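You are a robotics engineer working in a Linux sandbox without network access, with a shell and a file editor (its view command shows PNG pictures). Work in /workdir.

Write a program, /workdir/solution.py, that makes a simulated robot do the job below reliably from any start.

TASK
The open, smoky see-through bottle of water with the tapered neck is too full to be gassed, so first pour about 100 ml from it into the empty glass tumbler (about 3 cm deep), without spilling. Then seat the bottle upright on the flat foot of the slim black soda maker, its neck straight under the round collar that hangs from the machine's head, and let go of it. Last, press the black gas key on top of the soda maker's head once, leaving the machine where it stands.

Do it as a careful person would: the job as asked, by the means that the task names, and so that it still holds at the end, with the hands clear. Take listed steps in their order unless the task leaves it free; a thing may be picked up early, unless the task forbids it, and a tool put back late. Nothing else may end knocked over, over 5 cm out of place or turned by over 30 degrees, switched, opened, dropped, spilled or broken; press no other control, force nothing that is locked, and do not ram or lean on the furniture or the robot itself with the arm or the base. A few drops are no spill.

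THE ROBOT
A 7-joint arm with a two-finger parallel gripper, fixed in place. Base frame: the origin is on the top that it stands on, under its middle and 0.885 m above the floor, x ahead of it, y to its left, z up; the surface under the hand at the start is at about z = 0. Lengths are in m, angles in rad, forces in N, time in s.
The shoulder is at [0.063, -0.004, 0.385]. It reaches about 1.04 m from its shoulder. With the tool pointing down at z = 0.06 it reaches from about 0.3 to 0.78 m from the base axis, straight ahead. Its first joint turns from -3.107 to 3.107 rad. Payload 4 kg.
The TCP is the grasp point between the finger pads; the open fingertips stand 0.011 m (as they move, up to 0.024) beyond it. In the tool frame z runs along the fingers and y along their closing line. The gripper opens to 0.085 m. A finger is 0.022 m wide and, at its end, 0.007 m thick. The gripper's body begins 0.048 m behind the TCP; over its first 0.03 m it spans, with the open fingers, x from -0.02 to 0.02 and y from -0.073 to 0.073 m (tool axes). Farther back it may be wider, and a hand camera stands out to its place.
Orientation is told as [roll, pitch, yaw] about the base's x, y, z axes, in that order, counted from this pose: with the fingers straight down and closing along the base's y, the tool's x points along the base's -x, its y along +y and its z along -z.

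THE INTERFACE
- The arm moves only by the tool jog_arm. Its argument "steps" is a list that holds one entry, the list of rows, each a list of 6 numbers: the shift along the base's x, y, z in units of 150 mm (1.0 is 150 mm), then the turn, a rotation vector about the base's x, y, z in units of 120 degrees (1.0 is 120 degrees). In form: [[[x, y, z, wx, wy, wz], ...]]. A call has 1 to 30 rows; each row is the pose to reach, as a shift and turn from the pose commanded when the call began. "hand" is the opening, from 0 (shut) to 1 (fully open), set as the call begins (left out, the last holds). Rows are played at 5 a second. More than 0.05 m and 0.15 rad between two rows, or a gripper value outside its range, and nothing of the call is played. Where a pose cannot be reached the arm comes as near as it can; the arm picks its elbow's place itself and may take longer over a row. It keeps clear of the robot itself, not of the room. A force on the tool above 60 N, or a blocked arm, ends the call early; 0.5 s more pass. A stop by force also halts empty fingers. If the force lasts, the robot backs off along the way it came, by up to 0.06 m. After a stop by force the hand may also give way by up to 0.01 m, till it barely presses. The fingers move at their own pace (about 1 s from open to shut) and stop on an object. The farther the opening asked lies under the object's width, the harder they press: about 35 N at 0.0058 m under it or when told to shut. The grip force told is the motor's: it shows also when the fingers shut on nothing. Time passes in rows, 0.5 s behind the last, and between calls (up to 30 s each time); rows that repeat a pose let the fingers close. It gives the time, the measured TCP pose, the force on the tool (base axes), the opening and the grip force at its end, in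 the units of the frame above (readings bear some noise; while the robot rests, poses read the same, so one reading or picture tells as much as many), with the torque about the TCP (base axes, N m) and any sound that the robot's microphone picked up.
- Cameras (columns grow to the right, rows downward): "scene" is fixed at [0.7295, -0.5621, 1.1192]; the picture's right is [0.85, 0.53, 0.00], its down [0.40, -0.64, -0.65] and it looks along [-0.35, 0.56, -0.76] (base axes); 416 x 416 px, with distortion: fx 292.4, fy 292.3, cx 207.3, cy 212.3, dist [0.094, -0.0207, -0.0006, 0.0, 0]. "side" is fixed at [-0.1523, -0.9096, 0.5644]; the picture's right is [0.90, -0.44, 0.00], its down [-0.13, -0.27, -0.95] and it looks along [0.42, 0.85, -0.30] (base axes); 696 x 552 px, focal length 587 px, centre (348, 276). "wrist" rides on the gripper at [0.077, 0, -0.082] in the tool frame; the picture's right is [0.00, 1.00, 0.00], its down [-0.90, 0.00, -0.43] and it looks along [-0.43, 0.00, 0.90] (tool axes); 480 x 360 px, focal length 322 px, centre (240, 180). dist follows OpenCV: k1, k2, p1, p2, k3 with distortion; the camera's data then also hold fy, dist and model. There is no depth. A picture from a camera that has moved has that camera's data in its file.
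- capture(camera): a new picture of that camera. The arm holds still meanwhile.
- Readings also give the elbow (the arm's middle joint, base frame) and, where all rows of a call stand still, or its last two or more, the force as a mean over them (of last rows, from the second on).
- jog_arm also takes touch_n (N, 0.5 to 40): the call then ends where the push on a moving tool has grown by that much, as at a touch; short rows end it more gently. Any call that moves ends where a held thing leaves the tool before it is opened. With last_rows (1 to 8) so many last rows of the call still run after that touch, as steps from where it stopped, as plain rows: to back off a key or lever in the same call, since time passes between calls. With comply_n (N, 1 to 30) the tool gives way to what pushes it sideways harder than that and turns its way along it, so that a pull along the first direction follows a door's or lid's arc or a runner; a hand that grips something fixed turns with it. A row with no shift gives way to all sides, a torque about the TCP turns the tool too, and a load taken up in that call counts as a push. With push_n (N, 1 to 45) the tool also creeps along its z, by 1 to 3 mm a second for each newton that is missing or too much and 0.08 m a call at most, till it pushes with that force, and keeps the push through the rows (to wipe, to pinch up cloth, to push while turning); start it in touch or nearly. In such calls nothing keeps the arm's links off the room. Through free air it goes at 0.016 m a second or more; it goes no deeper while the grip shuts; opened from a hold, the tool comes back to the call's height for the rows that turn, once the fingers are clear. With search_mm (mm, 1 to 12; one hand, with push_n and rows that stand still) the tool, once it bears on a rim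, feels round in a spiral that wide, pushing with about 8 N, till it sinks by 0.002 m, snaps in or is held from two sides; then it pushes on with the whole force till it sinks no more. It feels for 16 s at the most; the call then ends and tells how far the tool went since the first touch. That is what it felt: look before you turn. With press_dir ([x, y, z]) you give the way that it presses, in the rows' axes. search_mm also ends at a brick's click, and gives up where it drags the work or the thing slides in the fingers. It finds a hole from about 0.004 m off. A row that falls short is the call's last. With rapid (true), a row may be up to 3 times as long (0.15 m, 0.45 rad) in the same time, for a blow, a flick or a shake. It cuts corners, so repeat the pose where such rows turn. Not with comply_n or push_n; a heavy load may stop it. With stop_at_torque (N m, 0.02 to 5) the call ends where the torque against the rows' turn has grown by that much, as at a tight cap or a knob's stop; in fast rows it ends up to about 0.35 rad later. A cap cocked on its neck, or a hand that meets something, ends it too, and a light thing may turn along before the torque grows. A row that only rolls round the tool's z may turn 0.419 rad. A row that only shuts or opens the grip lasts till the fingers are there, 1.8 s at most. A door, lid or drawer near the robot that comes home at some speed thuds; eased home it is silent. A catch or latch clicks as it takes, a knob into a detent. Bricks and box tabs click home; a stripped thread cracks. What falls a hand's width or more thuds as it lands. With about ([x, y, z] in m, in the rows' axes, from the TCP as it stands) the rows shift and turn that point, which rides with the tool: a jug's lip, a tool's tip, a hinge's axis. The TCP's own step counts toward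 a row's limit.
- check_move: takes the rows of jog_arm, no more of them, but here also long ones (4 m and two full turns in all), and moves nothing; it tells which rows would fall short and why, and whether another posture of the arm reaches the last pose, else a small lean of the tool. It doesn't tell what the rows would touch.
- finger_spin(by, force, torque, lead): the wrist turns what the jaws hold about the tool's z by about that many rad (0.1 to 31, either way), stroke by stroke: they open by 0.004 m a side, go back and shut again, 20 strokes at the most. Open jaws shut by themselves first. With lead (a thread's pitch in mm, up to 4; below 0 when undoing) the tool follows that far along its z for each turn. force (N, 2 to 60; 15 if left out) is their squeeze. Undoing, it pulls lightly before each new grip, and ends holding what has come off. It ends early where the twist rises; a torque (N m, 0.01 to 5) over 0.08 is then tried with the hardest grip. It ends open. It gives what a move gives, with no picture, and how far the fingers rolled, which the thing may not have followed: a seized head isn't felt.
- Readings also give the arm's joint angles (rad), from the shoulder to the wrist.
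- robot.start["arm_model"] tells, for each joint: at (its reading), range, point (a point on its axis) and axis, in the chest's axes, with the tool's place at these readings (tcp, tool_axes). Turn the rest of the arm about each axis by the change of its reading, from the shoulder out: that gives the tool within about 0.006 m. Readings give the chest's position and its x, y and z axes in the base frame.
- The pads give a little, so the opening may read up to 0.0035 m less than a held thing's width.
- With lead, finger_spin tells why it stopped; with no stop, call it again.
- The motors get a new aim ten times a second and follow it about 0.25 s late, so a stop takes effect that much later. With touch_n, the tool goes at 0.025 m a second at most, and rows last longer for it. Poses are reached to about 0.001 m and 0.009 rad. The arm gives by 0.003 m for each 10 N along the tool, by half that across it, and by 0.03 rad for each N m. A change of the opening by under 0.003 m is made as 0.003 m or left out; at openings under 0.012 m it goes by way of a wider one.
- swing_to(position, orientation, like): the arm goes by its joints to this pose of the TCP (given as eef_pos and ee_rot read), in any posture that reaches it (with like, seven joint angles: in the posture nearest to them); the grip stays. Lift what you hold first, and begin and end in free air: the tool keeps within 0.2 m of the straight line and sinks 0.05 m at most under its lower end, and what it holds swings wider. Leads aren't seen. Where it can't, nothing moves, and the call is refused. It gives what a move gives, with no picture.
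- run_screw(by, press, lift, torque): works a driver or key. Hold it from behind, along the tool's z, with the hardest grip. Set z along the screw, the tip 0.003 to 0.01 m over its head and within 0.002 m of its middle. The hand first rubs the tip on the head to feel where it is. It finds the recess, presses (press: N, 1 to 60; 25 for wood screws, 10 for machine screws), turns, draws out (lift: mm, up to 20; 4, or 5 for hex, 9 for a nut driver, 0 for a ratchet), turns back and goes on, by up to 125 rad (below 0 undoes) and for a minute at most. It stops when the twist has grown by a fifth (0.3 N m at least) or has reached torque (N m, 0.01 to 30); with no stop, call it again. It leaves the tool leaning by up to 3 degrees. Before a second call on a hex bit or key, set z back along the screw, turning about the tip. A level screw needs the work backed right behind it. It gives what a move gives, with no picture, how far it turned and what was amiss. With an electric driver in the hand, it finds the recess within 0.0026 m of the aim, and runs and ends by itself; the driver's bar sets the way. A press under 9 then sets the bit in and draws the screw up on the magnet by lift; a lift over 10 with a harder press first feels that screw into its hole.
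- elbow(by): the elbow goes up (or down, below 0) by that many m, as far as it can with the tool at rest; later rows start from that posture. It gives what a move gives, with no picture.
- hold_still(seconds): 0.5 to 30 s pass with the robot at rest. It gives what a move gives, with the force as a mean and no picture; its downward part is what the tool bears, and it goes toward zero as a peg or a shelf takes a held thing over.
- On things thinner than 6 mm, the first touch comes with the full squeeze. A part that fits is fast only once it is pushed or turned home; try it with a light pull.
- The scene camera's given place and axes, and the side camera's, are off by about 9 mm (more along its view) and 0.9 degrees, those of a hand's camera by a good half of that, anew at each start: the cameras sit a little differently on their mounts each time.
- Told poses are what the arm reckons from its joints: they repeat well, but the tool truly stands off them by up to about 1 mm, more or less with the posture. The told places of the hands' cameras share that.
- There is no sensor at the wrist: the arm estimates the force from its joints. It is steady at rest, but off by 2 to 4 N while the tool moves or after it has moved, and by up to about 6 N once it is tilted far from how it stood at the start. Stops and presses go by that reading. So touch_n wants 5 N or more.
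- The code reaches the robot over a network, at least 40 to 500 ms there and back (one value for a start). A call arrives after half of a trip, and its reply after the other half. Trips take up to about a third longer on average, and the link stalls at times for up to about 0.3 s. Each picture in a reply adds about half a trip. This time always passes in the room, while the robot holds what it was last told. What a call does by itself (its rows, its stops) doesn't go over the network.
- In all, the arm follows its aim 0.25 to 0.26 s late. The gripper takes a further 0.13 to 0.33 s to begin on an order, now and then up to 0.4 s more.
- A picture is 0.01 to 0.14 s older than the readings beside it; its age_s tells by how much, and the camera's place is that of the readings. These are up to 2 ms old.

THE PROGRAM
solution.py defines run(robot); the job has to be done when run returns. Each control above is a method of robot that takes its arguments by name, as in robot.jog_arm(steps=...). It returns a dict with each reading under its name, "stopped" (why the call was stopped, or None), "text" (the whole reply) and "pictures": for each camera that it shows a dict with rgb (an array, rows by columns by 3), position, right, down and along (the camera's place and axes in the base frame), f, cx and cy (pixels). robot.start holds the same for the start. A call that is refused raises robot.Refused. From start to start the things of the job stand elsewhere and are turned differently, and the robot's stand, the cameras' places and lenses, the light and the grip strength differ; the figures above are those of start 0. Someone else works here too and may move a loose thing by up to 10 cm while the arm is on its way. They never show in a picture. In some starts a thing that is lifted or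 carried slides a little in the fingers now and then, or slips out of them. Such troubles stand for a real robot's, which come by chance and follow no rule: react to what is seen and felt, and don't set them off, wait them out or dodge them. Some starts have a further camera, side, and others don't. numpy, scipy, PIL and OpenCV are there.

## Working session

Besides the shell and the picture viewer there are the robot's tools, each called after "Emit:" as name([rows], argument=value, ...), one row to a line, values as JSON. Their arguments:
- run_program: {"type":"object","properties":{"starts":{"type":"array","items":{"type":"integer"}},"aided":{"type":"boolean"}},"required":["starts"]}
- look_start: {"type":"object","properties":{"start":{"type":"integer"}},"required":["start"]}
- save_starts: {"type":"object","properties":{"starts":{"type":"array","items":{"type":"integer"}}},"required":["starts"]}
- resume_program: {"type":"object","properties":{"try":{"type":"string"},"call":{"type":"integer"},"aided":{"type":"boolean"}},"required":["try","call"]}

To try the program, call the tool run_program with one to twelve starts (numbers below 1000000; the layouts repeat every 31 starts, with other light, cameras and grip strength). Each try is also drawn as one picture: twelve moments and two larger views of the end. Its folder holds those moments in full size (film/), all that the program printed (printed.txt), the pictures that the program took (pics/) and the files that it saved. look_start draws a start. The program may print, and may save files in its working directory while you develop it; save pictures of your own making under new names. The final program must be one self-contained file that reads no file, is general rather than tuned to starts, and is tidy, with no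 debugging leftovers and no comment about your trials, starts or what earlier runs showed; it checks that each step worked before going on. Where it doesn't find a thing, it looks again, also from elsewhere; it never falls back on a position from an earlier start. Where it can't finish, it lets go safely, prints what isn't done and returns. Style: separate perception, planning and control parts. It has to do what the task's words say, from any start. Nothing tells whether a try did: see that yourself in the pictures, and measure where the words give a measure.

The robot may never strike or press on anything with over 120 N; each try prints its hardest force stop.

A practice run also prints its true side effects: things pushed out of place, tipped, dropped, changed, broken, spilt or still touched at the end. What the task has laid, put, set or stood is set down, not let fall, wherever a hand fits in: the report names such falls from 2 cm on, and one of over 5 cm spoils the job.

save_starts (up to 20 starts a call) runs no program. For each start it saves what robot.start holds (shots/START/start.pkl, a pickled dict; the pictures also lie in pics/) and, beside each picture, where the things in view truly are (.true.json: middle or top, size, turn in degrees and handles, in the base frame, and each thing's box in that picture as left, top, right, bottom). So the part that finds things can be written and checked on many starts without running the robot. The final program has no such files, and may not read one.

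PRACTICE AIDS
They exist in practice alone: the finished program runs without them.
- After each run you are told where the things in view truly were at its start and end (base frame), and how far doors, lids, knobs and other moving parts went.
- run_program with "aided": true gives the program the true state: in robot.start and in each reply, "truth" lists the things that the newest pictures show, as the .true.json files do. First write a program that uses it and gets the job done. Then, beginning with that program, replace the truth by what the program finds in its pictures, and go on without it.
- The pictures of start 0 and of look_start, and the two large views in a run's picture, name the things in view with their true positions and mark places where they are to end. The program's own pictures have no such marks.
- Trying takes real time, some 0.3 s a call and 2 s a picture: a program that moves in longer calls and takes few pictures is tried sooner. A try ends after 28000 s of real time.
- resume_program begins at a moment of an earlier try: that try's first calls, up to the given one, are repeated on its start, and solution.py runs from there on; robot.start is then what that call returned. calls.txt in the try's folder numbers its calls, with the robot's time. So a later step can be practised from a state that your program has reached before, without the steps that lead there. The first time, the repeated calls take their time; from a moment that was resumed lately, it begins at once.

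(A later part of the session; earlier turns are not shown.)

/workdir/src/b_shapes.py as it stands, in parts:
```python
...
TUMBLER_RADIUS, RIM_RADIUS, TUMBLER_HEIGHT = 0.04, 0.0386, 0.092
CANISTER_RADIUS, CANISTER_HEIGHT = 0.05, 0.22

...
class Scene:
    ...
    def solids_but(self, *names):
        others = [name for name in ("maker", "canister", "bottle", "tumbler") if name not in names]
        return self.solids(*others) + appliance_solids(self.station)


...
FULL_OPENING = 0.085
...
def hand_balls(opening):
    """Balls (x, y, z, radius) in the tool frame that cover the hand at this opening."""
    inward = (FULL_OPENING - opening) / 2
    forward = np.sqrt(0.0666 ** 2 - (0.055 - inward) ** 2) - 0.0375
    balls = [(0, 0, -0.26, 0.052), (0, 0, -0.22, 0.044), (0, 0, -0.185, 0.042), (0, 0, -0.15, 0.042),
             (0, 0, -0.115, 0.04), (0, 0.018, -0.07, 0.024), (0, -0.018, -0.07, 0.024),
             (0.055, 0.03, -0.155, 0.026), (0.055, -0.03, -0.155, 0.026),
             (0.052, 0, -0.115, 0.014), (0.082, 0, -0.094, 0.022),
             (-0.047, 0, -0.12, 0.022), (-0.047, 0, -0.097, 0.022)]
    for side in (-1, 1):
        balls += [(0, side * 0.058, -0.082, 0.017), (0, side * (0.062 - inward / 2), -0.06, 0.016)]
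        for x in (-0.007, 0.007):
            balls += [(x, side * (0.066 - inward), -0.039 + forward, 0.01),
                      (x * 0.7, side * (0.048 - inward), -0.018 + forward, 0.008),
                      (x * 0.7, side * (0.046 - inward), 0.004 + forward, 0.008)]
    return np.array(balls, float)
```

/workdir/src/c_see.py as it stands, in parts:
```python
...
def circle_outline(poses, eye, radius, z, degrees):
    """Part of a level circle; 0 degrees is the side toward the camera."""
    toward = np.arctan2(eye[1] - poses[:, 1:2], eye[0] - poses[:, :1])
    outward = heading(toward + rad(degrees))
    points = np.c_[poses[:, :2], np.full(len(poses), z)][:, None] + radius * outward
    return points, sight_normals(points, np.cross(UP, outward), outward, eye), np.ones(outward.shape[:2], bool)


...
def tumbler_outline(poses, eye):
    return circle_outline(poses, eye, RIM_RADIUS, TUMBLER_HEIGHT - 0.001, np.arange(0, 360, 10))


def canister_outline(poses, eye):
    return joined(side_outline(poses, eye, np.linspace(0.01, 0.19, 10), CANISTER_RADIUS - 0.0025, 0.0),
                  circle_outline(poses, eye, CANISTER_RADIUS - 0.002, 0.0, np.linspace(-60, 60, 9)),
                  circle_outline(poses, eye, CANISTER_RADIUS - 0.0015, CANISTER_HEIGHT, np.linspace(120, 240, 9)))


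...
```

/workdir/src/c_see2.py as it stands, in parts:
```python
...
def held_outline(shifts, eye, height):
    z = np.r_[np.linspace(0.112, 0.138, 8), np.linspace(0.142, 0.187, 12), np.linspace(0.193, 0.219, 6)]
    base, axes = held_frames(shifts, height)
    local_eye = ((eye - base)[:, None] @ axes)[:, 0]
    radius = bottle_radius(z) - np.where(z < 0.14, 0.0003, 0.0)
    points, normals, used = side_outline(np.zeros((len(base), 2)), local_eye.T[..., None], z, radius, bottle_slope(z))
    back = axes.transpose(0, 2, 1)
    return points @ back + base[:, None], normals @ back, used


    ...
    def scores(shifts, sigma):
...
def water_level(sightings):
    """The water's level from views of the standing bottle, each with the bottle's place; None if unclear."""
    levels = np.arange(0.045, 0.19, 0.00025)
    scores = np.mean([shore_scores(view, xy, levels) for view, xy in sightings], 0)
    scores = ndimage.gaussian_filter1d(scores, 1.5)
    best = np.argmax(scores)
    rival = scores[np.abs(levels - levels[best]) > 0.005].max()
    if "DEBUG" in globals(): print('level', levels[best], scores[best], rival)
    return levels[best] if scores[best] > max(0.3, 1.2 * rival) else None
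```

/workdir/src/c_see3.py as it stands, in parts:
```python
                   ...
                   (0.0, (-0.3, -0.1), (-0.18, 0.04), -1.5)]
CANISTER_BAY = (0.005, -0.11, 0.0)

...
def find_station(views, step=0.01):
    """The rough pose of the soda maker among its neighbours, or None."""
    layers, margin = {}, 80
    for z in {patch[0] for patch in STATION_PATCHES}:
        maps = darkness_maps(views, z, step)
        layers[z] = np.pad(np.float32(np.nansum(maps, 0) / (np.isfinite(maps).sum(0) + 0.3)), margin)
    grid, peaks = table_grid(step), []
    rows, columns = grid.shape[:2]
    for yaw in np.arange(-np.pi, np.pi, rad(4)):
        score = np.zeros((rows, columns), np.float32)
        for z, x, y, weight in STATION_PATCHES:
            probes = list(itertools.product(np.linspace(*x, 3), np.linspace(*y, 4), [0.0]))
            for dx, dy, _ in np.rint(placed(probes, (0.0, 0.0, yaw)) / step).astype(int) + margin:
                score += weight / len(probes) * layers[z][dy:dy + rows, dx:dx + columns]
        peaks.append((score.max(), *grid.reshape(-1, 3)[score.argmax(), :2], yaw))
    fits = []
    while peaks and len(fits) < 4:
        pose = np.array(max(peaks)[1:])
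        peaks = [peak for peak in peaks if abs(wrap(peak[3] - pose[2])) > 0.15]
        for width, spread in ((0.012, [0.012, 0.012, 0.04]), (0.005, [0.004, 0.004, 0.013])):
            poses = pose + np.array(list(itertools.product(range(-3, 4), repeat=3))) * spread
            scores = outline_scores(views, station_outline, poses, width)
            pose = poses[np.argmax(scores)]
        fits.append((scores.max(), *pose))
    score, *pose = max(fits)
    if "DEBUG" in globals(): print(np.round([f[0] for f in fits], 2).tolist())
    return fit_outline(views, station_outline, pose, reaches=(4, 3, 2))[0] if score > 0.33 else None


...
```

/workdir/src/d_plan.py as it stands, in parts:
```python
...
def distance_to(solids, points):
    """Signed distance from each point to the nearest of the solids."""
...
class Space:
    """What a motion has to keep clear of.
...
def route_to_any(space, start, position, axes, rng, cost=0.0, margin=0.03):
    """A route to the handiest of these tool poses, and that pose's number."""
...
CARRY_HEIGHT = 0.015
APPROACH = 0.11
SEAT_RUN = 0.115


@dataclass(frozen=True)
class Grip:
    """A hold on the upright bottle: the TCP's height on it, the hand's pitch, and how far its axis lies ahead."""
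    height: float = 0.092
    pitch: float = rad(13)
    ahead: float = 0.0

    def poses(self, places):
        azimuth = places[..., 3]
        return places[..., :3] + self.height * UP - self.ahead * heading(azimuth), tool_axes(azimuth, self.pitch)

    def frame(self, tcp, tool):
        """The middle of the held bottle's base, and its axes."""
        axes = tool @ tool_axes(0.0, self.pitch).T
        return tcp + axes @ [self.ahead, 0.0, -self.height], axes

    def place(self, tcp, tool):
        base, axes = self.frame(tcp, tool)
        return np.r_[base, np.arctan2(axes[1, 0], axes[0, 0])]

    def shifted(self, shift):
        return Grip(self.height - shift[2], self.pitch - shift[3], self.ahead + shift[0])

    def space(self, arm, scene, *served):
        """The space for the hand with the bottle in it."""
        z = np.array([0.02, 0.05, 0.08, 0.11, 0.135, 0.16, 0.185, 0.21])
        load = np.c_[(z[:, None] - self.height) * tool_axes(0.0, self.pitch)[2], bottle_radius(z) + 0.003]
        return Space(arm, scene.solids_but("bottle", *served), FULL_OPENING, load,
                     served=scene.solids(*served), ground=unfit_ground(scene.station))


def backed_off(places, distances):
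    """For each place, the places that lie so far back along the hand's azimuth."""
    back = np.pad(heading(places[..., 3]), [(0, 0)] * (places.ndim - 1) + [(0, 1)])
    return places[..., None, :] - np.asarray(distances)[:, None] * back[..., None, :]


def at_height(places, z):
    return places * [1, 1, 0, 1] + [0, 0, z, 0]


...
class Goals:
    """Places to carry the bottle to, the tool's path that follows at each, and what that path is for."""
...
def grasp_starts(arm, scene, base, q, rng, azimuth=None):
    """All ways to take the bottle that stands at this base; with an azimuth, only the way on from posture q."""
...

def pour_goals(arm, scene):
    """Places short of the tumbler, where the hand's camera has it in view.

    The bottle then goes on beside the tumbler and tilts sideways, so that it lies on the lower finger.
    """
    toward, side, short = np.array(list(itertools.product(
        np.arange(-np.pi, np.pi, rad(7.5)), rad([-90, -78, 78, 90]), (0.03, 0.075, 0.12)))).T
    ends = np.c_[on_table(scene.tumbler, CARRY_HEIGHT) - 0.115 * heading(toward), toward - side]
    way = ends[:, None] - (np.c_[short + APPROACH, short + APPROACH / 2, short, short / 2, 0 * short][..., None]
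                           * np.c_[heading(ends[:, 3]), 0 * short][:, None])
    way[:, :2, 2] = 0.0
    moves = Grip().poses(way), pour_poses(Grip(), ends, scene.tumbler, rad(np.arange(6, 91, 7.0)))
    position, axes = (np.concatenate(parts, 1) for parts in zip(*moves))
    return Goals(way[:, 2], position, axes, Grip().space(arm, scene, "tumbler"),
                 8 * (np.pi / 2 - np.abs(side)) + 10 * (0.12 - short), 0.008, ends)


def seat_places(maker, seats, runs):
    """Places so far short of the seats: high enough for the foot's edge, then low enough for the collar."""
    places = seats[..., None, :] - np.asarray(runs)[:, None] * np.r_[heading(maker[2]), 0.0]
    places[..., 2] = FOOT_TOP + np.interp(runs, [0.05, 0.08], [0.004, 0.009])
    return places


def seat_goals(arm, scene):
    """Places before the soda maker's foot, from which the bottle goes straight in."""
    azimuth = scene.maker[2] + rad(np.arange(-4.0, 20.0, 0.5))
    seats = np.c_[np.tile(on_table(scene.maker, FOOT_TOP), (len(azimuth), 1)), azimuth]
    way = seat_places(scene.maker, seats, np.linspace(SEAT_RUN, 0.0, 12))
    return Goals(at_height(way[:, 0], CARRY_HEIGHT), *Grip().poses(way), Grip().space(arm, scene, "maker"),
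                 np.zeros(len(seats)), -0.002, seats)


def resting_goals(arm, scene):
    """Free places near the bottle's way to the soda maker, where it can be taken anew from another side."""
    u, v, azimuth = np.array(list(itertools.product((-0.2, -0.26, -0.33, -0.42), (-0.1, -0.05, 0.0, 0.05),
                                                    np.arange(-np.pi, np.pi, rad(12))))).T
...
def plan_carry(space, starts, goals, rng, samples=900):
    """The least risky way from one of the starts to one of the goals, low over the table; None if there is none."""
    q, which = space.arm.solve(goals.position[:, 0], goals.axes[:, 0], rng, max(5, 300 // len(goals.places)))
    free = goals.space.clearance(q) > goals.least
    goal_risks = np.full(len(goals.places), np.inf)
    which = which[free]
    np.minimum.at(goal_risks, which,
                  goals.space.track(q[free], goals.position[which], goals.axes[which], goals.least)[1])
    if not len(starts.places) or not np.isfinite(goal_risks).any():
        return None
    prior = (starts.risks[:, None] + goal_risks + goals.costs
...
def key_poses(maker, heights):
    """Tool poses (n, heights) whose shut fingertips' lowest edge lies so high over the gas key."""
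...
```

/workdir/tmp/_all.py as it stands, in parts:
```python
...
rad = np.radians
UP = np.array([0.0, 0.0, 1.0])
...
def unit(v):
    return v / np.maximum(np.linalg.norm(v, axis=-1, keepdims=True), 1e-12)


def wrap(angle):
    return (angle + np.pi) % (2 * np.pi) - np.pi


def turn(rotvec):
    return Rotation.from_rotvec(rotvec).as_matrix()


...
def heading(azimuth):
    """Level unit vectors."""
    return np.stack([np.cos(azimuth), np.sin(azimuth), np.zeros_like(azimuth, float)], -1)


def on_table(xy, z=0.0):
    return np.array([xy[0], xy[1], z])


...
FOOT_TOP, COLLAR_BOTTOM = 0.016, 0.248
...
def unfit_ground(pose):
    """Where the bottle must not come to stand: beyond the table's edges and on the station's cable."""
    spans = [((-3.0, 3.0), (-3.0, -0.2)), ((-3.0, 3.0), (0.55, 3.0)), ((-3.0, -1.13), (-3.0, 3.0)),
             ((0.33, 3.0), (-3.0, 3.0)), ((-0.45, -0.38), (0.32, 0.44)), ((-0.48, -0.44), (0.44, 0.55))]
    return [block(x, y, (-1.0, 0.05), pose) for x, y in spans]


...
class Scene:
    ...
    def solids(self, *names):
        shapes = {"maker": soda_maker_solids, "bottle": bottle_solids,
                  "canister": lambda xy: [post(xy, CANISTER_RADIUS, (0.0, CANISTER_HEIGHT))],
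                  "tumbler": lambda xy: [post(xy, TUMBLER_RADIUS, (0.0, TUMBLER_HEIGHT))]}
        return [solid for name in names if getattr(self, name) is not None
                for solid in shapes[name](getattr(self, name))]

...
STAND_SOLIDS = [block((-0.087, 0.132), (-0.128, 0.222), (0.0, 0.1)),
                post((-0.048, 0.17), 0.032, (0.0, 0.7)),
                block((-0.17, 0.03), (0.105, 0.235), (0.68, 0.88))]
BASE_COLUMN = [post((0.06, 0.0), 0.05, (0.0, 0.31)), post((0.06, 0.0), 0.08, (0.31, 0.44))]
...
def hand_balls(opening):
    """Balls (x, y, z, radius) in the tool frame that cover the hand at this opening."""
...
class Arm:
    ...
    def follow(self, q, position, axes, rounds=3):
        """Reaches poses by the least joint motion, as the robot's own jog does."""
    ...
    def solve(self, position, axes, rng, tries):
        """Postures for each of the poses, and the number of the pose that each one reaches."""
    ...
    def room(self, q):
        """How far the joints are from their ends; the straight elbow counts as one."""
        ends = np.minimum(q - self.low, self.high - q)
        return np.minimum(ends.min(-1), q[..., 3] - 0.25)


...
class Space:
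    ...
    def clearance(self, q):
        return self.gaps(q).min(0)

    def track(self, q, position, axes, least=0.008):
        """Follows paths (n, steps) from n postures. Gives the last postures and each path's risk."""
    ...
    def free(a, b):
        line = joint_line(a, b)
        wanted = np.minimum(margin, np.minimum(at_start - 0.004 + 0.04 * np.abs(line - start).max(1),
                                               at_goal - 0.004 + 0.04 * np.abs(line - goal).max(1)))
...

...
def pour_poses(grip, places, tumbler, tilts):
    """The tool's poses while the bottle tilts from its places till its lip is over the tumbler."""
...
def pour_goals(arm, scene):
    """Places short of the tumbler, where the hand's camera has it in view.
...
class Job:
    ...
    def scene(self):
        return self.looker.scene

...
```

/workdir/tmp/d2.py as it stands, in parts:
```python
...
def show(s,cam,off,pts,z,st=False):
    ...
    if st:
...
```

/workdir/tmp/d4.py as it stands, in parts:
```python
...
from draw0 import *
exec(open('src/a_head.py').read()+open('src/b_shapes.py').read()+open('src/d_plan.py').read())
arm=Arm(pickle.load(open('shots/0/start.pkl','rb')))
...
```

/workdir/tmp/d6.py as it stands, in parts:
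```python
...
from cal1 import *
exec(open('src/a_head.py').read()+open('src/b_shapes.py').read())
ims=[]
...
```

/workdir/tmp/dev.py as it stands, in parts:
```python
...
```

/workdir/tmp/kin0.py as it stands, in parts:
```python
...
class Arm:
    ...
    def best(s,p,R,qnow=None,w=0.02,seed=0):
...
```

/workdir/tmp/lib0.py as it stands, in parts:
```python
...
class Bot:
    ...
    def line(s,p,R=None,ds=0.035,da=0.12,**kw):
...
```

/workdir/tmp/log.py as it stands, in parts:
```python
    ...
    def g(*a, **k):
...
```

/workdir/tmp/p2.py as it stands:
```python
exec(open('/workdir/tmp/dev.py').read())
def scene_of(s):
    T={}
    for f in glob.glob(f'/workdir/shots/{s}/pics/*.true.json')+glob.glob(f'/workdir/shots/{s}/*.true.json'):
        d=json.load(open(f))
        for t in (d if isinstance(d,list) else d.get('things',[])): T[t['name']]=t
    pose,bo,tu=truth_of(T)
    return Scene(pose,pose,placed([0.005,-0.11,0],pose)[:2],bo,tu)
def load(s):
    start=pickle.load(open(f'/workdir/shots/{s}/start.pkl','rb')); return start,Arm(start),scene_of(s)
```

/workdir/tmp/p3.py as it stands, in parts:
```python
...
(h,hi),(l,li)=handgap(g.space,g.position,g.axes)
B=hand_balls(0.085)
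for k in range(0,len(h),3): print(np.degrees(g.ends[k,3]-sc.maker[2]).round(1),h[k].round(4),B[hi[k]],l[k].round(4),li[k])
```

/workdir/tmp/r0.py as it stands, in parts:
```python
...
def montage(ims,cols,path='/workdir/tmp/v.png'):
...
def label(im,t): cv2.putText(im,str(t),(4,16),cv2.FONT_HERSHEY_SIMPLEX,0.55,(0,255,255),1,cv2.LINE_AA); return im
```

View /workdir/tmp/v.png

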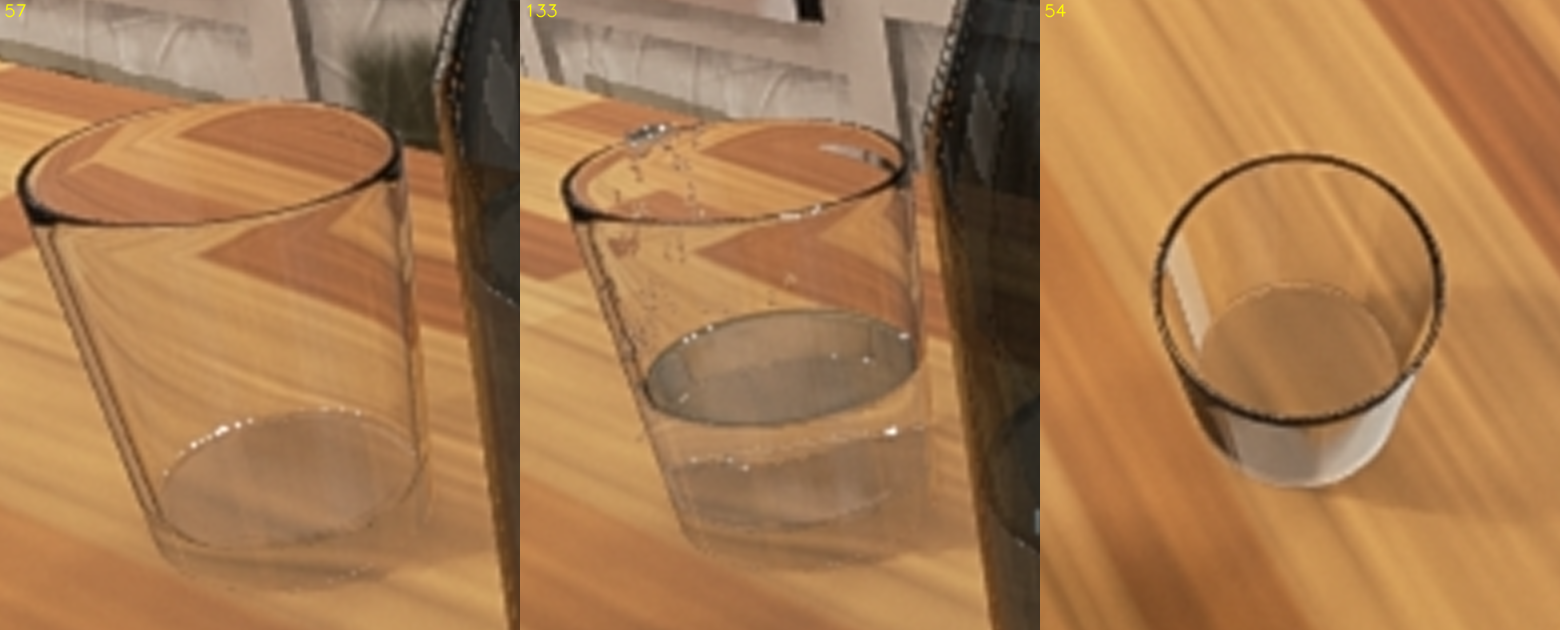

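```bash
cd /workdir && python - <<'EOF'
import re
def sub(path,a,b,count=1):
    s=open(path).read(); assert a in s,(path,a); open(path,'w').write(s.replace(a,b,count))
sub('src/c_see.py','''    return circle_outline(poses, eye, RIM_RADIUS, TUMBLER_HEIGHT - 0.001, np.arange(0, 360, 10))
''','''    """The rim, a thin dark line; from low down only its two ends show."""
    degrees = np.arange(0, 360, 10)
    points, normals, _ = circle_outline(poses, eye, RIM_RADIUS, TUMBLER_HEIGHT - 0.001, degrees)
    return points, normals, (unit(eye - points)[..., 2] > 0.55) | (np.abs(np.sin(rad(degrees))) > 0.6)
''')
sub('src/b_shapes.py','''        balls += [(0, side * 0.058, -0.082, 0.017), (0, side * (0.062 - inward / 2), -0.06, 0.016)]
        for x in (-0.007, 0.007):
            balls += [(x, side * (0.066 - inward), -0.039 + forward, 0.01),
''','''        balls += [(0, side * 0.056, -0.082, 0.016), (0, side * (0.06 - inward / 2), -0.06, 0.014)]
        for x in (-0.008, 0.008):
            balls += [(x, side * (0.0675 - inward), -0.04 + forward, 0.007),
''')
sub('src/b_shapes.py','CANISTER_RADIUS, CANISTER_HEIGHT = 0.05, 0.22','CANISTER_RADIUS, CANISTER_HEIGHT = 0.048, 0.22')
sub('src/c_see.py','CANISTER_RADIUS - 0.0025, 0.0)','CANISTER_RADIUS - 0.0005, 0.0)')
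sub('src/c_see.py','CANISTER_RADIUS - 0.002, 0.0,','CANISTER_RADIUS, 0.0,')
sub('src/c_see.py','CANISTER_RADIUS - 0.0015, CANISTER_HEIGHT','CANISTER_RADIUS + 0.0005, CANISTER_HEIGHT')
sub('src/c_see3.py','CANISTER_BAY = (0.005, -0.11, 0.0)','CANISTER_BAY = (0.005, -0.111, 0.0)')
sub('src/d_plan.py','    ahead: float = 0.0\n','    ahead: float = 0.008\n')
sub('src/d_plan.py','''scene.solids_but("bottle", *served), FULL_OPENING, load,''','''scene.solids_but("bottle", *served), RELEASE_OPENING, load,''')
sub('src/d_plan.py','SEAT_RUN = 0.115\n','SEAT_RUN = 0.115\nRELEASE_OPENING = 0.081\n')
sub('src/c_see2.py','''    if "DEBUG" in globals(): print('level', levels[best], scores[best], rival)\n''','')
sub('src/c_see3.py','''    if "DEBUG" in globals(): print(np.round([f[0] for f in fits], 2).tolist())\n''','')
EOF
sed -i 's/\[0.005,-0.11,0\]/[0.005,-0.111,0]/' tmp/p2.py; sed -i 's/B=hand_balls(0.085)/B=hand_balls(0.081)/' tmp/p3.py; python tmp/p3.py
```

```text
-4.0 -0.006 [ 0.    -0.056 -0.082  0.016] 0.0233 0
-2.5 -0.0038 [ 0.    -0.059 -0.06   0.014] 0.0231 0
-1.0 -0.0022 [ 0.    -0.059 -0.06   0.014] 0.0229 0
0.5 -0.0004 [ 0.    -0.059 -0.06   0.014] 0.0227 0
2.0 0.001 [ 0.008  -0.0655 -0.0372  0.007 ] 0.0225 0
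3.5 0.0022 [ 0.008  -0.0655 -0.0372  0.007 ] 0.0223 0
5.0 0.0034 [ 0.008  -0.0655 -0.0372  0.007 ] 0.0221 0
6.5 0.0022 [ 0.008   0.0655 -0.0372  0.007 ] 0.0219 0
8.0 0.0003 [ 0.008   0.0655 -0.0372  0.007 ] 0.0216 0
9.5 -0.0016 [ 0.008   0.0655 -0.0372  0.007 ] 0.0214 0
11.0 -0.0035 [ 0.008   0.0655 -0.0372  0.007 ] 0.0212 0
12.5 -0.0053 [ 0.008   0.0655 -0.0372  0.007 ] 0.021 0
14.0 -0.007 [ 0.008   0.0655 -0.0372  0.007 ] 0.0208 0
15.5 -0.0087 [ 0.008   0.0655 -0.0372  0.007 ] 0.0206 0
17.0 -0.0104 [ 0.008   0.0655 -0.0372  0.007 ] 0.0204 0
18.5 -0.012 [ 0.008   0.0655 -0.0372  0.007 ] 0.0202 0
```

```bash
cd /workdir && python - <<'EOF'
def sub(path,a,b,count=1):
    s=open(path).read(); assert a in s,(path,a); open(path,'w').write(s.replace(a,b,count))
sub('src/d_plan.py','''    way = seat_places(scene.maker, seats, np.linspace(SEAT_RUN, 0.0, 12))
    return Goals(at_height(way[:, 0], CARRY_HEIGHT), *Grip().poses(way), Grip().space(arm, scene, "maker"),
                 np.zeros(len(seats)), -0.002, seats)
''','''    way = seat_places(scene.maker, seats, np.linspace(SEAT_RUN, 0.0, 12))
    position, axes = Grip().poses(way)
    balls = hand_balls(RELEASE_OPENING)
    centres = position[:, -1, None] + balls[:, :3] @ axes[:, -1].transpose(0, 2, 1)
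    gaps = np.minimum((distance_to(scene.solids_but("bottle"), centres) - balls[:, 3]).min(1), 0.01)
    return Goals(at_height(way[:, 0], CARRY_HEIGHT), position, axes, Grip().space(arm, scene, "maker"),
                 3000 * (gaps.max() - gaps), max(gaps.max() - 0.003, -0.006), seats)
''')
sub('src/d_plan.py','rad(np.arange(-4.0, 20.0, 0.5))','rad(np.arange(-4.0, 16.0, 0.5))')
EOF
cat > tmp/p4.py <<'EOF'
exec(open('/workdir/tmp/p2.py').read())
def plan(arm,sc,q,goals,rng,az=None):
    st=grasp_starts(arm,sc,on_table(sc.bottle),q,rng,az); return plan_carry(Grip().space(arm,sc),st,goals(arm,sc),rng)
for s in map(int,sys.argv[1:]):
    try: start,arm,sc=load(s)
    except KeyError as e: print(s,'no',e); continue
    rng=np.random.default_rng(0); q=np.array(start['joint angles']); t=time.time()
    print(s,'m',sc.maker.round(2),end=' | ')
    c=plan(arm,sc,q,pour_goals,rng)
    if c is None: print('no pour'); continue
    print('pour %.1f'%c.cost,end=' | '); sc.bottle=c.places[-1,:2]
    c=plan(arm,sc,q,seat_goals,rng)
    print('seat',None if c is None else ('%.1f'%c.cost, np.degrees(wrap(c.end[3]-sc.maker[2])).round(1)),end=' | ')
    c=plan(arm,sc,q,resting_goals,rng); print('rest',None if c is None else '%.1f'%c.cost,end=' | ')
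    if c is not None:
        sc.bottle=c.places[-1,:2]; c=plan(arm,sc,q,seat_goals,rng)
        print('seat',None if c is None else ('%.1f'%c.cost, np.degrees(wrap(c.end[3]-sc.maker[2])).round(1)),end=' | ')
    sc.bottle=sc.maker[:2]
    P,A,cost=key_poses(sc.maker,[0.05,0.012,-0.014])
    try:
        r,k=route_to_any(Space(arm,sc.solids_but(),0.0),q,P[:,0],A[:,0],rng,cost,margin=0.02); print('key',k//5,k%5,end=' ')
    except Trouble: print('no key',end=' ')
    print('%.1fs'%(time.time()-t))
EOF
python tmp/p4.py 0 1 2 3 4 5 6 7 8 9 > tmp/o1.txt & python tmp/p4.py 10 11 12 13 14 15 16 17 18 19 > tmp/o2.txt; wait; cat tmp/o1.txt tmp/o2.txt | sed 's/np.float64//g'
```

```text
0 m [0.73 0.15 0.79] | pour 12.4 | seat ('13.1', (5.0)) | rest 6.3 | seat ('9.8', (5.5)) | key 3 3 4.7s
1 m [0.73 0.15 0.79] | pour 10.5 | seat ('13.9', (5.5)) | rest 6.7 | seat ('9.5', (5.5)) | key 4 2 5.0s
2 m [0.31 0.62 1.57] | pour 13.5 | seat ('17.5', (5.5)) | rest 8.9 | seat ('10.0', (5.5)) | key 4 2 5.1s
3 m [0.49 0.54 0.79] | pour 5.8 | seat ('14.0', (5.5)) | rest 2.5 | seat ('13.8', (5.5)) | key 4 3 4.5s
4 m [0.73 0.15 0.79] | pour 9.5 | seat ('11.9', (5.5)) | rest 5.4 | seat ('9.6', (5.5)) | key 3 3 8.1s
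5 m [0.78 0.04 0.  ] | pour 8.3 | seat ('11.9', (5.5)) | rest 3.5 | seat ('10.9', (5.5)) | key 1 3 4.2s
6 m [0.56 0.61 0.79] | pour 7.3 | seat ('10.6', (5.5)) | rest 2.7 | seat ('9.9', (5.5)) | key 4 2 4.1s
7 m [0.49 0.54 0.79] | pour 13.6 | seat ('17.4', (5.5)) | rest 3.6 | seat ('16.4', (5.5)) | key 4 3 4.4s
8 m [0.52 0.57 0.79] | no pour
9 m [0.78 0.04 0.  ] | no pour
10 m [0.56 0.54 0.79] | pour 8.8 | seat ('14.6', (5.5)) | rest 3.0 | seat ('13.9', (5.5)) | key 4 3 5.0s
11 m [0.31 0.62 1.57] | pour 11.8 | seat ('17.3', (5.5)) | rest 8.3 | seat ('9.9', (5.5)) | key 4 3 4.6s
12 m [0.59 0.57 0.79] | pour 7.4 | seat ('11.3', (5.5)) | rest 4.0 | seat ('10.2', (5.5)) | key 4 2 4.0s
13 m [0.31 0.62 1.57] | pour 10.3 | seat ('12.7', (5.5)) | rest 7.1 | seat ('12.7', (5.5)) | key 3 3 6.7s
14 m [0.59 0.65 0.79] | no pour
15 m [0.73 0.15 0.79] | pour 8.0 | seat ('11.4', (5.5)) | rest 4.2 | seat ('9.6', (5.5)) | key 4 2 3.8s
16 m [0.31 0.62 1.57] | pour 15.2 | seat ('16.1', (5.5)) | rest 7.8 | seat ('10.3', (5.5)) | key 4 2 5.1s
17 m [0.56 0.54 0.79] | no pour
18 m [0.56 0.54 0.79] | no pour
19 m [0.41 0.62 1.57] | pour 6.0 | seat ('11.9', (5.5)) | rest 4.5 | seat ('9.7', (5.5)) | no key 17.9s
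```

```bash
cd /workdir && cat > tmp/p5.py <<'EOF'
exec(open('/workdir/tmp/p2.py').read())
for s in map(int,sys.argv[1:]):
    start,arm,sc=load(s); rng=np.random.default_rng(0); q=np.array(start['joint angles'])
    loc=lambda xy:((on_table(xy)-on_table(sc.maker))@turn(sc.maker[2]*UP))[:2].round(3)
    st=grasp_starts(arm,sc,on_table(sc.bottle),q,rng); g=pour_goals(arm,sc)
    qq,which=arm.solve(g.position[:,0],g.axes[:,0],rng,5); free=g.space.clearance(qq)>g.least
    r=g.space.track(qq[free],g.position[which[free]],g.axes[which[free]],g.least)[1]
    print(s,'b',sc.bottle,'t',sc.tumbler,'| st: b',loc(sc.bottle),'t',loc(sc.tumbler),'base',loc([0.06,0]),'starts',len(st.risks),'goals',len(qq),free.sum(),np.isfinite(r).sum())
EOF
python tmp/p5.py $(seq 0 19)
```

```text
0 b [ 0.334 -0.013] t [ 0.215 -0.318] | st: b [-0.398  0.166] t [-0.698  0.035] base [-0.583  0.369] starts 94 goals 811 288 79
1 b [0.494 0.035] t [ 0.215 -0.351] | st: b [-0.251  0.087] t [-0.721  0.011] base [-0.583  0.369] starts 152 goals 750 325 108
2 b [0.229 0.429] t [ 0.36  -0.029] | st: b [-0.196  0.083] t [-0.654 -0.048] base [-0.625  0.252] starts 159 goals 881 273 28
3 b [0.218 0.429] t [0.14  0.276] | st: b [-0.268  0.111] t [-0.431  0.058] base [-0.683 -0.081] starts 166 goals 855 204 40
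4 b [ 0.334 -0.03 ] t [ 0.144 -0.199] | st: b [-0.41   0.154] t [-0.664  0.169] base [-0.583  0.369] starts 121 goals 825 164 32
5 b [ 0.516 -0.02 ] t [0.272 0.287] | st: b [-0.259 -0.058] t [-0.503  0.249] base [-0.715 -0.038] starts 207 goals 812 299 8
6 b [0.374 0.265] t [0.029 0.267] | st: b [-0.373 -0.115] t [-0.615  0.13 ] base [-0.782 -0.081] starts 252 goals 883 390 26
7 b [0.148 0.391] t [0.206 0.255] | st: b [-0.344  0.134] t [-0.4   -0.004] base [-0.683 -0.081] starts 9 goals 882 34 5
8 b [0.504 0.387] t [0.02  0.372] | st: b [-0.145 -0.121] t [-0.498  0.211] base [-0.733 -0.081] starts 259 goals 736 338 4
9 b [0.51  0.037] t [0.181 0.257] | st: b [-0.265 -0.001] t [-0.594  0.219] base [-0.715 -0.038] starts 204 goals 883 295 0
10 b [0.559 0.35 ] t [0.24  0.266] | st: b [-0.132 -0.136] t [-0.417  0.03 ] base [-0.733 -0.031] starts 269 goals 861 99 7
11 b [0.389 0.235] t [ 0.34  -0.012] | st: b [-0.39  -0.077] t [-0.637 -0.028] base [-0.625  0.252] starts 106 goals 898 247 33
12 b [0.39  0.267] t [0.192 0.194] | st: b [-0.361 -0.075] t [-0.552  0.013] base [-0.783 -0.03 ] starts 239 goals 907 51 8
13 b [0.447 0.4  ] t [0.443 0.015] | st: b [-0.225 -0.135] t [-0.61  -0.131] base [-0.625  0.252] starts 162 goals 796 235 87
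14 b [0.294 0.519] t [0.205 0.187] | st: b [-0.301  0.121] t [-0.598 -0.051] base [-0.833 -0.081] starts 205 goals 904 11 0
15 b [ 0.415 -0.029] t [ 0.227 -0.248] | st: b [-0.352  0.098] t [-0.64   0.076] base [-0.583  0.369] starts 119 goals 844 213 45
16 b [0.438 0.359] t [ 0.368 -0.035] | st: b [-0.266 -0.126] t [-0.66  -0.056] base [-0.625  0.252] starts 163 goals 875 285 27
17 b [0.441 0.217] t [0.231 0.131] | st: b [-0.31  -0.147] t [-0.519 -0.059] base [-0.733 -0.031] starts 254 goals 912 7 0
18 b [0.433 0.354] t [0.247 0.175] | st: b [-0.218 -0.045] t [-0.477 -0.04 ] base [-0.733 -0.031] starts 218 goals 904 10 0
19 b [0.509 0.196] t [ 0.35  -0.006] | st: b [-0.429 -0.097] t [-0.631  0.062] base [-0.625  0.352] starts 135 goals 894 244 67
```

```bash
cd /workdir && cat > tmp/p6.py <<'EOF'
exec(open('/workdir/tmp/r0.py').read())
K=420
def top(sc):
    x,y=np.meshgrid(np.linspace(-0.4,0.9,int(1.3*K)),np.linspace(0.8,-0.5,int(1.3*K))); P=np.dstack([x,y,0*x+0.02])
    im=np.full(x.shape+(3,),255,np.uint8)
    im[distance_to(unfit_ground(sc.station),P)<0]=(220,220,220)
    im[distance_to(sc.solids_but()+STAND_SOLIDS,P)<0]=(120,120,120)
    im[distance_to(sc.solids_but()+STAND_SOLIDS+BASE_COLUMN,P+0.2*UP)<0]=(60,60,60)
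    im[distance_to(sc.solids('tumbler'),P)<0]=(255,100,0); im[distance_to(sc.solids('bottle'),P)<0]=(0,120,0)
    return im
px=lambda p:(int((p[0]+0.4)*K),int((0.8-p[1])*K))
if __name__=='__main__':
  ims=[]
  for s in map(int,sys.argv[1:]):
    start,arm,sc=load(s); rng=np.random.default_rng(0); im=top(sc)
    toward,side=np.array(list(itertools.product(np.arange(-np.pi,np.pi,rad(7.5)),rad([-120,-105,-90,-75,-60,60,75,90,105,120])))).T
    ends=np.c_[on_table(sc.tumbler,CARRY_HEIGHT)-0.115*heading(toward),toward-side]
    P,A=pour_poses(Grip(),ends,sc.tumbler,rad(np.arange(0,91,7.0))); sp=Grip().space(arm,sc,'tumbler')
    q,which=arm.solve(P[:,0],A[:,0],rng,8); free=sp.clearance(q)>0.008; q,which=q[free],which[free]
    r=sp.track(q,P[which],A[which],0.008)[1]; best=np.full(len(ends),np.inf); np.minimum.at(best,which,r)
    for k in np.flatnonzero(np.isfinite(best)):
        col=(0,0,255) if abs(abs(side[k])-np.pi/2)<0.1 else (0,160,255) if abs(side[k])<1.5 else (255,0,255)
        cv2.line(im,px(ends[k]),px(ends[k,:2]-0.3*heading(ends[k,3])[:2]),col,1,cv2.LINE_AA)
    print(s,{int(round(np.degrees(a))):(int(np.isfinite(best[side==a]).sum()),float(best[side==a].min().round(1))) for a in np.unique(side)})
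    ims.append(label(im,s))
  montage(ims,3)
EOF
python tmp/p6.py 7 8 9 14 17 18
```

```text
7 {-120: (0, inf), -105: (0, inf), -90: (2, 5.4), -75: (2, 3.2), -60: (2, 2.6), 60: (6, 1.7), 75: (10, 2.3), 90: (11, 3.1), 105: (0, inf), 120: (0, inf)}
8 {-120: (0, inf), -105: (0, inf), -90: (2, 11.2), -75: (3, 4.8), -60: (1, 5.8), 60: (0, inf), 75: (0, inf), 90: (0, inf), 105: (0, inf), 120: (0, inf)}
9 {-120: (0, inf), -105: (0, inf), -90: (0, inf), -75: (3, 4.3), -60: (6, 1.8), 60: (0, inf), 75: (0, inf), 90: (0, inf), 105: (0, inf), 120: (0, inf)}
14 {-120: (0, inf), -105: (0, inf), -90: (0, inf), -75: (2, 8.3), -60: (0, inf), 60: (8, 1.9), 75: (12, 2.4), 90: (12, 3.1), 105: (0, inf), 120: (0, inf)}
17 {-120: (0, inf), -105: (0, inf), -90: (0, inf), -75: (2, 6.5), -60: (0, inf), 60: (6, 2.2), 75: (10, 2.6), 90: (8, 3.3), 105: (0, inf), 120: (0, inf)}
18 {-120: (0, inf), -105: (0, inf), -90: (1, 5.0), -75: (2, 3.1), -60: (2, 2.4), 60: (5, 2.1), 75: (9, 2.3), 90: (9, 3.2), 105: (0, inf), 120: (0, inf)}
```

View /workdir/tmp/v.png

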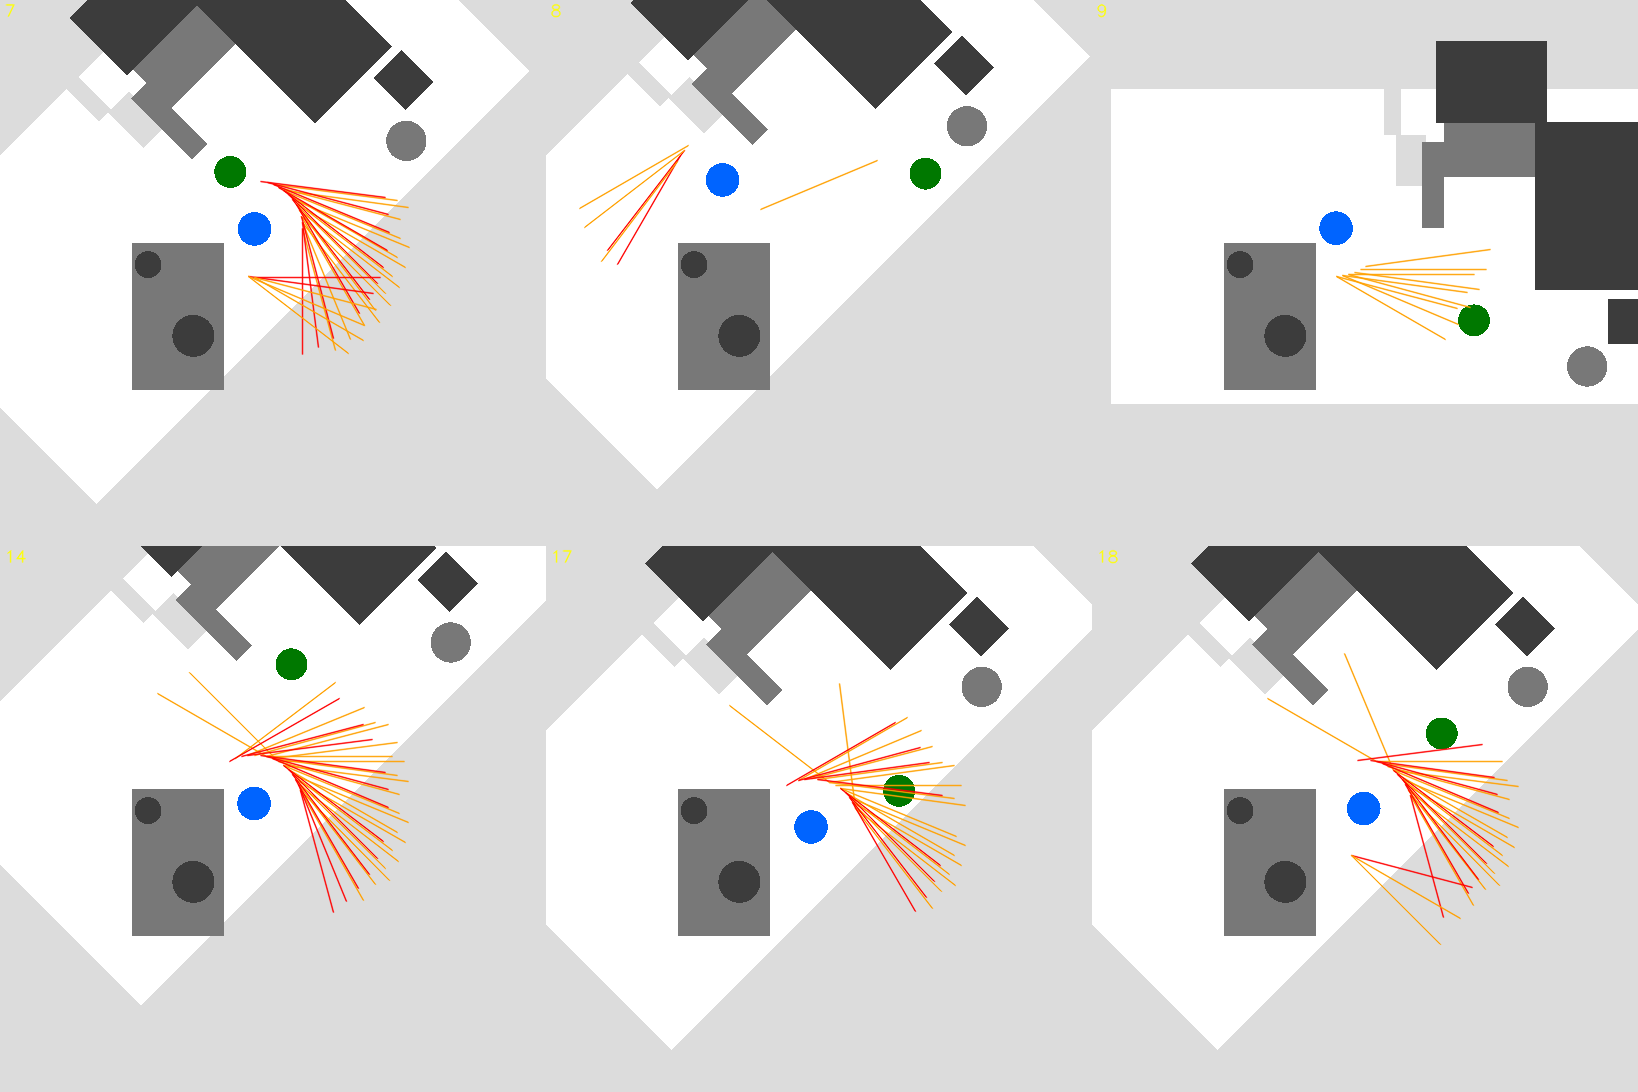

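```bash
cd /workdir && python - <<'EOF'
def sub(path,a,b,count=1):
    s=open(path).read(); assert a in s,(path,a); open(path,'w').write(s.replace(a,b,count))
s=open('src/d_plan.py').read()
a=s.index('def pour_goals'); b=s.index('def seat_places')
s=s[:a]+'''def pour_goals(arm, scene):
    """Places beside the tumbler. Best is to tilt sideways, so that the bottle lies on the lower finger."""
    sides = rad([-90, -75, -60, -45, -30, 30, 45, 60, 75, 90])
    toward, side = np.array(list(itertools.product(np.arange(-np.pi, np.pi, rad(7.5)), sides))).T
    places = np.c_[on_table(scene.tumbler, CARRY_HEIGHT) - POUR_DISTANCE * heading(toward), toward - side]
    moves = (Grip().poses(backed_off(at_height(places, 0.0), np.linspace(APPROACH, 0.0, 4))),
             pour_poses(Grip(), places, scene.tumbler, rad(np.arange(0, 88, 6.2))))
    position, axes = (np.concatenate(parts, 1) for parts in zip(*moves))
    space = replace(Grip().space(arm, scene, "tumbler"), ground=[])
    return Goals(places, position, axes, space, 8 * (np.pi / 2 - np.abs(side)), 0.008, places)


'''+s[b:]
s=s.replace('SEAT_RUN = 0.115\n','POUR_DISTANCE = 0.12\nSEAT_RUN = 0.115\n').replace('height: float = 0.092','height: float = 0.083')
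s=s.replace('max(5, 300 // len(goals.places))','max(6, 600 // len(goals.places))')
open('src/d_plan.py','w').write(s)
sub('src/c_see2.py','np.linspace(0.112, 0.138, 8)','np.linspace(0.106, 0.138, 9)')
EOF
python tmp/p4.py 0 1 2 3 4 5 6 7 8 9 > tmp/o1.txt & python tmp/p4.py 10 11 12 13 14 15 16 17 18 19 > tmp/o2.txt; wait; cat tmp/o1.txt tmp/o2.txt | sed 's/np.float64//g'
```

```text
0 m [0.73 0.15 0.79] | pour 11.7 | seat ('13.9', (5.0)) | rest 6.5 | seat ('10.1', (5.5)) | key 4 2 4.3s
1 m [0.73 0.15 0.79] | pour 11.2 | seat ('15.9', (5.5)) | rest 8.4 | seat ('9.9', (5.5)) | key 3 2 4.1s
2 m [0.31 0.62 1.57] | pour 24.2 | seat ('18.1', (5.5)) | rest 14.0 | seat ('10.3', (5.5)) | key 4 2 5.2s
3 m [0.49 0.54 0.79] | pour 5.7 | seat ('15.5', (5.5)) | rest 3.9 | seat ('15.0', (5.5)) | key 4 3 5.1s
4 m [0.73 0.15 0.79] | pour 8.7 | seat ('12.0', (5.5)) | rest 5.7 | seat ('10.1', (5.5)) | key 3 3 6.9s
5 m [0.78 0.04 0.  ] | pour 7.6 | seat ('12.3', (5.5)) | rest 4.6 | seat ('11.0', (5.5)) | key 1 3 4.4s
6 m [0.56 0.61 0.79] | pour 7.4 | seat ('13.5', (5.5)) | rest 6.5 | seat ('10.1', (5.5)) | key 4 2 4.0s
7 m [0.49 0.54 0.79] | pour 11.7 | seat None | rest 4.0 | seat None | key 4 3 6.0s
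8 m [0.52 0.57 0.79] | pour 13.4 | seat ('12.4', (5.5)) | rest 4.3 | seat ('10.9', (5.5)) | key 4 3 4.2s
9 m [0.78 0.04 0.  ] | pour 9.6 | seat ('12.8', (5.5)) | rest 4.7 | seat ('11.1', (5.5)) | key 5 3 4.3s
10 m [0.56 0.54 0.79] | pour 6.7 | seat None | rest 3.8 | seat None | key 4 3 6.2s
11 m [0.31 0.62 1.57] | pour 10.8 | seat ('18.7', (6.0)) | rest 8.8 | seat ('10.0', (5.5)) | key 4 3 4.4s
12 m [0.59 0.57 0.79] | pour 5.7 | seat ('11.3', (5.5)) | rest 4.2 | seat ('10.6', (5.5)) | key 4 2 4.1s
13 m [0.31 0.62 1.57] | pour 11.4 | seat ('12.8', (5.5)) | rest 7.7 | seat ('10.4', (5.5)) | key 4 3 4.8s
14 m [0.59 0.65 0.79] | pour 5.7 | seat ('11.0', (5.5)) | rest 4.3 | seat ('10.0', (5.5)) | key 2 2 4.1s
15 m [0.73 0.15 0.79] | pour 8.1 | seat ('11.6', (5.5)) | rest 5.7 | seat ('10.0', (5.5)) | key 3 2 3.9s
16 m [0.31 0.62 1.57] | no pour
17 m [0.56 0.54 0.79] | pour 8.8 | seat ('13.5', (5.5)) | rest 4.6 | seat ('12.8', (5.5)) | key 4 2 13.1s
18 m [0.56 0.54 0.79] | pour 5.7 | seat None | rest 4.0 | seat None | key 4 3 6.3s
19 m [0.41 0.62 1.57] | pour 6.3 | seat ('12.5', (5.5)) | rest 5.2 | seat ('10.0', (5.5)) | key 2 3 6.9s
```

```bash
cd /workdir && python tmp/p6.py 2 16 11 7 10 18; cat > tmp/p7.py <<'EOF'
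exec(open('/workdir/tmp/p2.py').read())
for s in map(int,sys.argv[1:]):
  start,arm,sc=load(s); rng=np.random.default_rng(0)
  for h,p in ((0.083,13),(0.1,13),(0.11,13),(0.1,20),(0.1,27)):
    g=Grip(h,rad(p)); seats=np.r_[on_table(sc.maker,FOOT_TOP),sc.maker[2]+rad(5)][None]
    way=seat_places(sc.maker,seats,np.linspace(SEAT_RUN,0,12)); P,A=g.poses(way); sp=g.space(arm,sc,'maker')
    q,w=arm.solve(P[:,0],A[:,0],rng,300); G=np.full((4,len(q)),9.); room=np.full(len(q),9.)
    for k in range(12):
        q,ok=arm.follow(q,P[w,k],A[w,k]); G=np.minimum(G,sp.gaps(q)); room=np.minimum(room,np.where(ok,arm.room(q),-1))
    k=np.argmax(np.minimum(G[2:].min(0),room/10)); print(s,h,p,len(q),G[:,k],room[k].round(2),q[k].round(2))
EOF
python tmp/p7.py 7 10 18 3
```

```text
2 {-120: (0, inf), -105: (0, inf), -90: (2, 6.5), -75: (5, 3.1), -60: (6, 2.5), 60: (8, 2.1), 75: (8, 2.3), 90: (6, 5.2), 105: (0, inf), 120: (0, inf)}
16 {-120: (0, inf), -105: (0, inf), -90: (3, 5.8), -75: (5, 2.7), -60: (7, 2.1), 60: (9, 1.9), 75: (9, 2.3), 90: (5, 5.1), 105: (0, inf), 120: (0, inf)}
11 {-120: (0, inf), -105: (0, inf), -90: (5, 6.8), -75: (6, 2.9), -60: (5, 1.9), 60: (7, 2.6), 75: (9, 3.1), 90: (7, 4.7), 105: (0, inf), 120: (0, inf)}
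7 {-120: (0, inf), -105: (0, inf), -90: (2, 5.2), -75: (2, 3.0), -60: (2, 2.5), 60: (7, 1.5), 75: (9, 2.0), 90: (12, 2.9), 105: (0, inf), 120: (0, inf)}
10 {-120: (0, inf), -105: (0, inf), -90: (3, 4.4), -75: (7, 2.0), -60: (7, 1.3), 60: (7, 1.4), 75: (9, 1.9), 90: (13, 2.9), 105: (0, inf), 120: (0, inf)}
18 {-120: (0, inf), -105: (0, inf), -90: (1, 4.7), -75: (1, 2.9), -60: (2, 2.3), 60: (5, 1.9), 75: (8, 2.0), 90: (9, 2.9), 105: (0, inf), 120: (0, inf)}
7 0.083 13 270 [0.0034 0.0221 0.1609 0.0063] 0.2 [ 0.19  1.82 -1.05  1.89 -2.85  1.29 -1.92]
7 0.1 13 270 [0.0034 0.0221 0.0233 0.0232] 0.25 [ 1.42  1.44  0.66  1.95 -0.21 -1.33 -0.7 ]
7 0.11 13 260 [0.0034 0.0221 0.1556 0.0329] 0.27 [ 0.16  1.83 -1.15  1.93  0.25 -1.28  1.34]
7 0.1 20 250 [0.0027 0.0221 0.1536 0.0598] 0.26 [ 0.15  1.85 -1.26  1.93  0.06 -1.24  1.49]
7 0.1 27 256 [0.0011 0.0221 0.1515 0.096 ] 0.25 [ 0.15  1.86 -1.41  1.92 -0.15 -1.25  1.68]
10 0.083 13 268 [0.0034 0.0221 0.0143 0.0123] 0.39 [ 1.48  1.7   1.03  1.79 -0.2  -1.21 -1.13]
10 0.1 13 273 [0.0034 0.0221 0.0295 0.029 ] 0.36 [ 1.38  1.53  0.86  1.81 -0.12 -1.26 -0.9 ]
10 0.11 13 261 [0.0034 0.0221 0.1684 0.0387] 0.39 [ 0.22  1.56 -0.86  1.78  0.23 -1.13  0.91]
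10 0.1 20 253 [0.0027 0.0221 0.1766 0.0646] 0.38 [ 0.12  1.69 -1.13  1.78  0.04 -1.02  1.31]
10 0.1 27 259 [0.0011 0.0221 0.1777 0.0992] 0.38 [ 0.11  1.71 -1.28  1.77 -0.2  -0.99  1.57]
18 0.083 13 269 [0.0034 0.0221 0.1218 0.012 ] 0.19 [ 0.05  1.94 -1.25  1.74 -2.84  1.   -1.7 ]
18 0.1 13 273 [0.0034 0.0221 0.0289 0.0287] 0.36 [ 1.38  1.53  0.87  1.81 -0.12 -1.25 -0.91]
18 0.11 13 261 [0.0034 0.0221 0.1599 0.0384] 0.38 [ 0.31  1.46 -0.7   1.79  0.21 -1.17  0.72]
18 0.1 20 253 [0.0027 0.0221 0.1767 0.0659] 0.38 [ 0.12  1.69 -1.13  1.78  0.04 -1.02  1.31]
18 0.1 27 259 [0.0011 0.0221 0.1778 0.1029] 0.39 [ 0.11  1.71 -1.28  1.77 -0.2  -0.99  1.57]
3 0.083 13 270 [0.0034 0.0221 0.0226 0.022 ] 0.28 [ 1.43  1.48  0.66  1.93 -0.23 -1.33 -0.71]
3 0.1 13 270 [0.0034 0.0221 0.168  0.037 ] 0.29 [ 0.18  1.8  -1.09  1.91  0.26 -1.29  1.26]
3 0.11 13 260 [0.0034 0.0221 0.1556 0.0462] 0.27 [ 0.16  1.83 -1.15  1.93  0.25 -1.28  1.34]
3 0.1 20 250 [0.0027 0.0221 0.1537 0.0711] 0.26 [ 0.15  1.85 -1.26  1.93  0.06 -1.24  1.49]
3 0.1 27 256 [0.0011 0.0221 0.1515 0.1052] 0.25 [ 0.15  1.86 -1.41  1.92 -0.15 -1.25  1.69]
```

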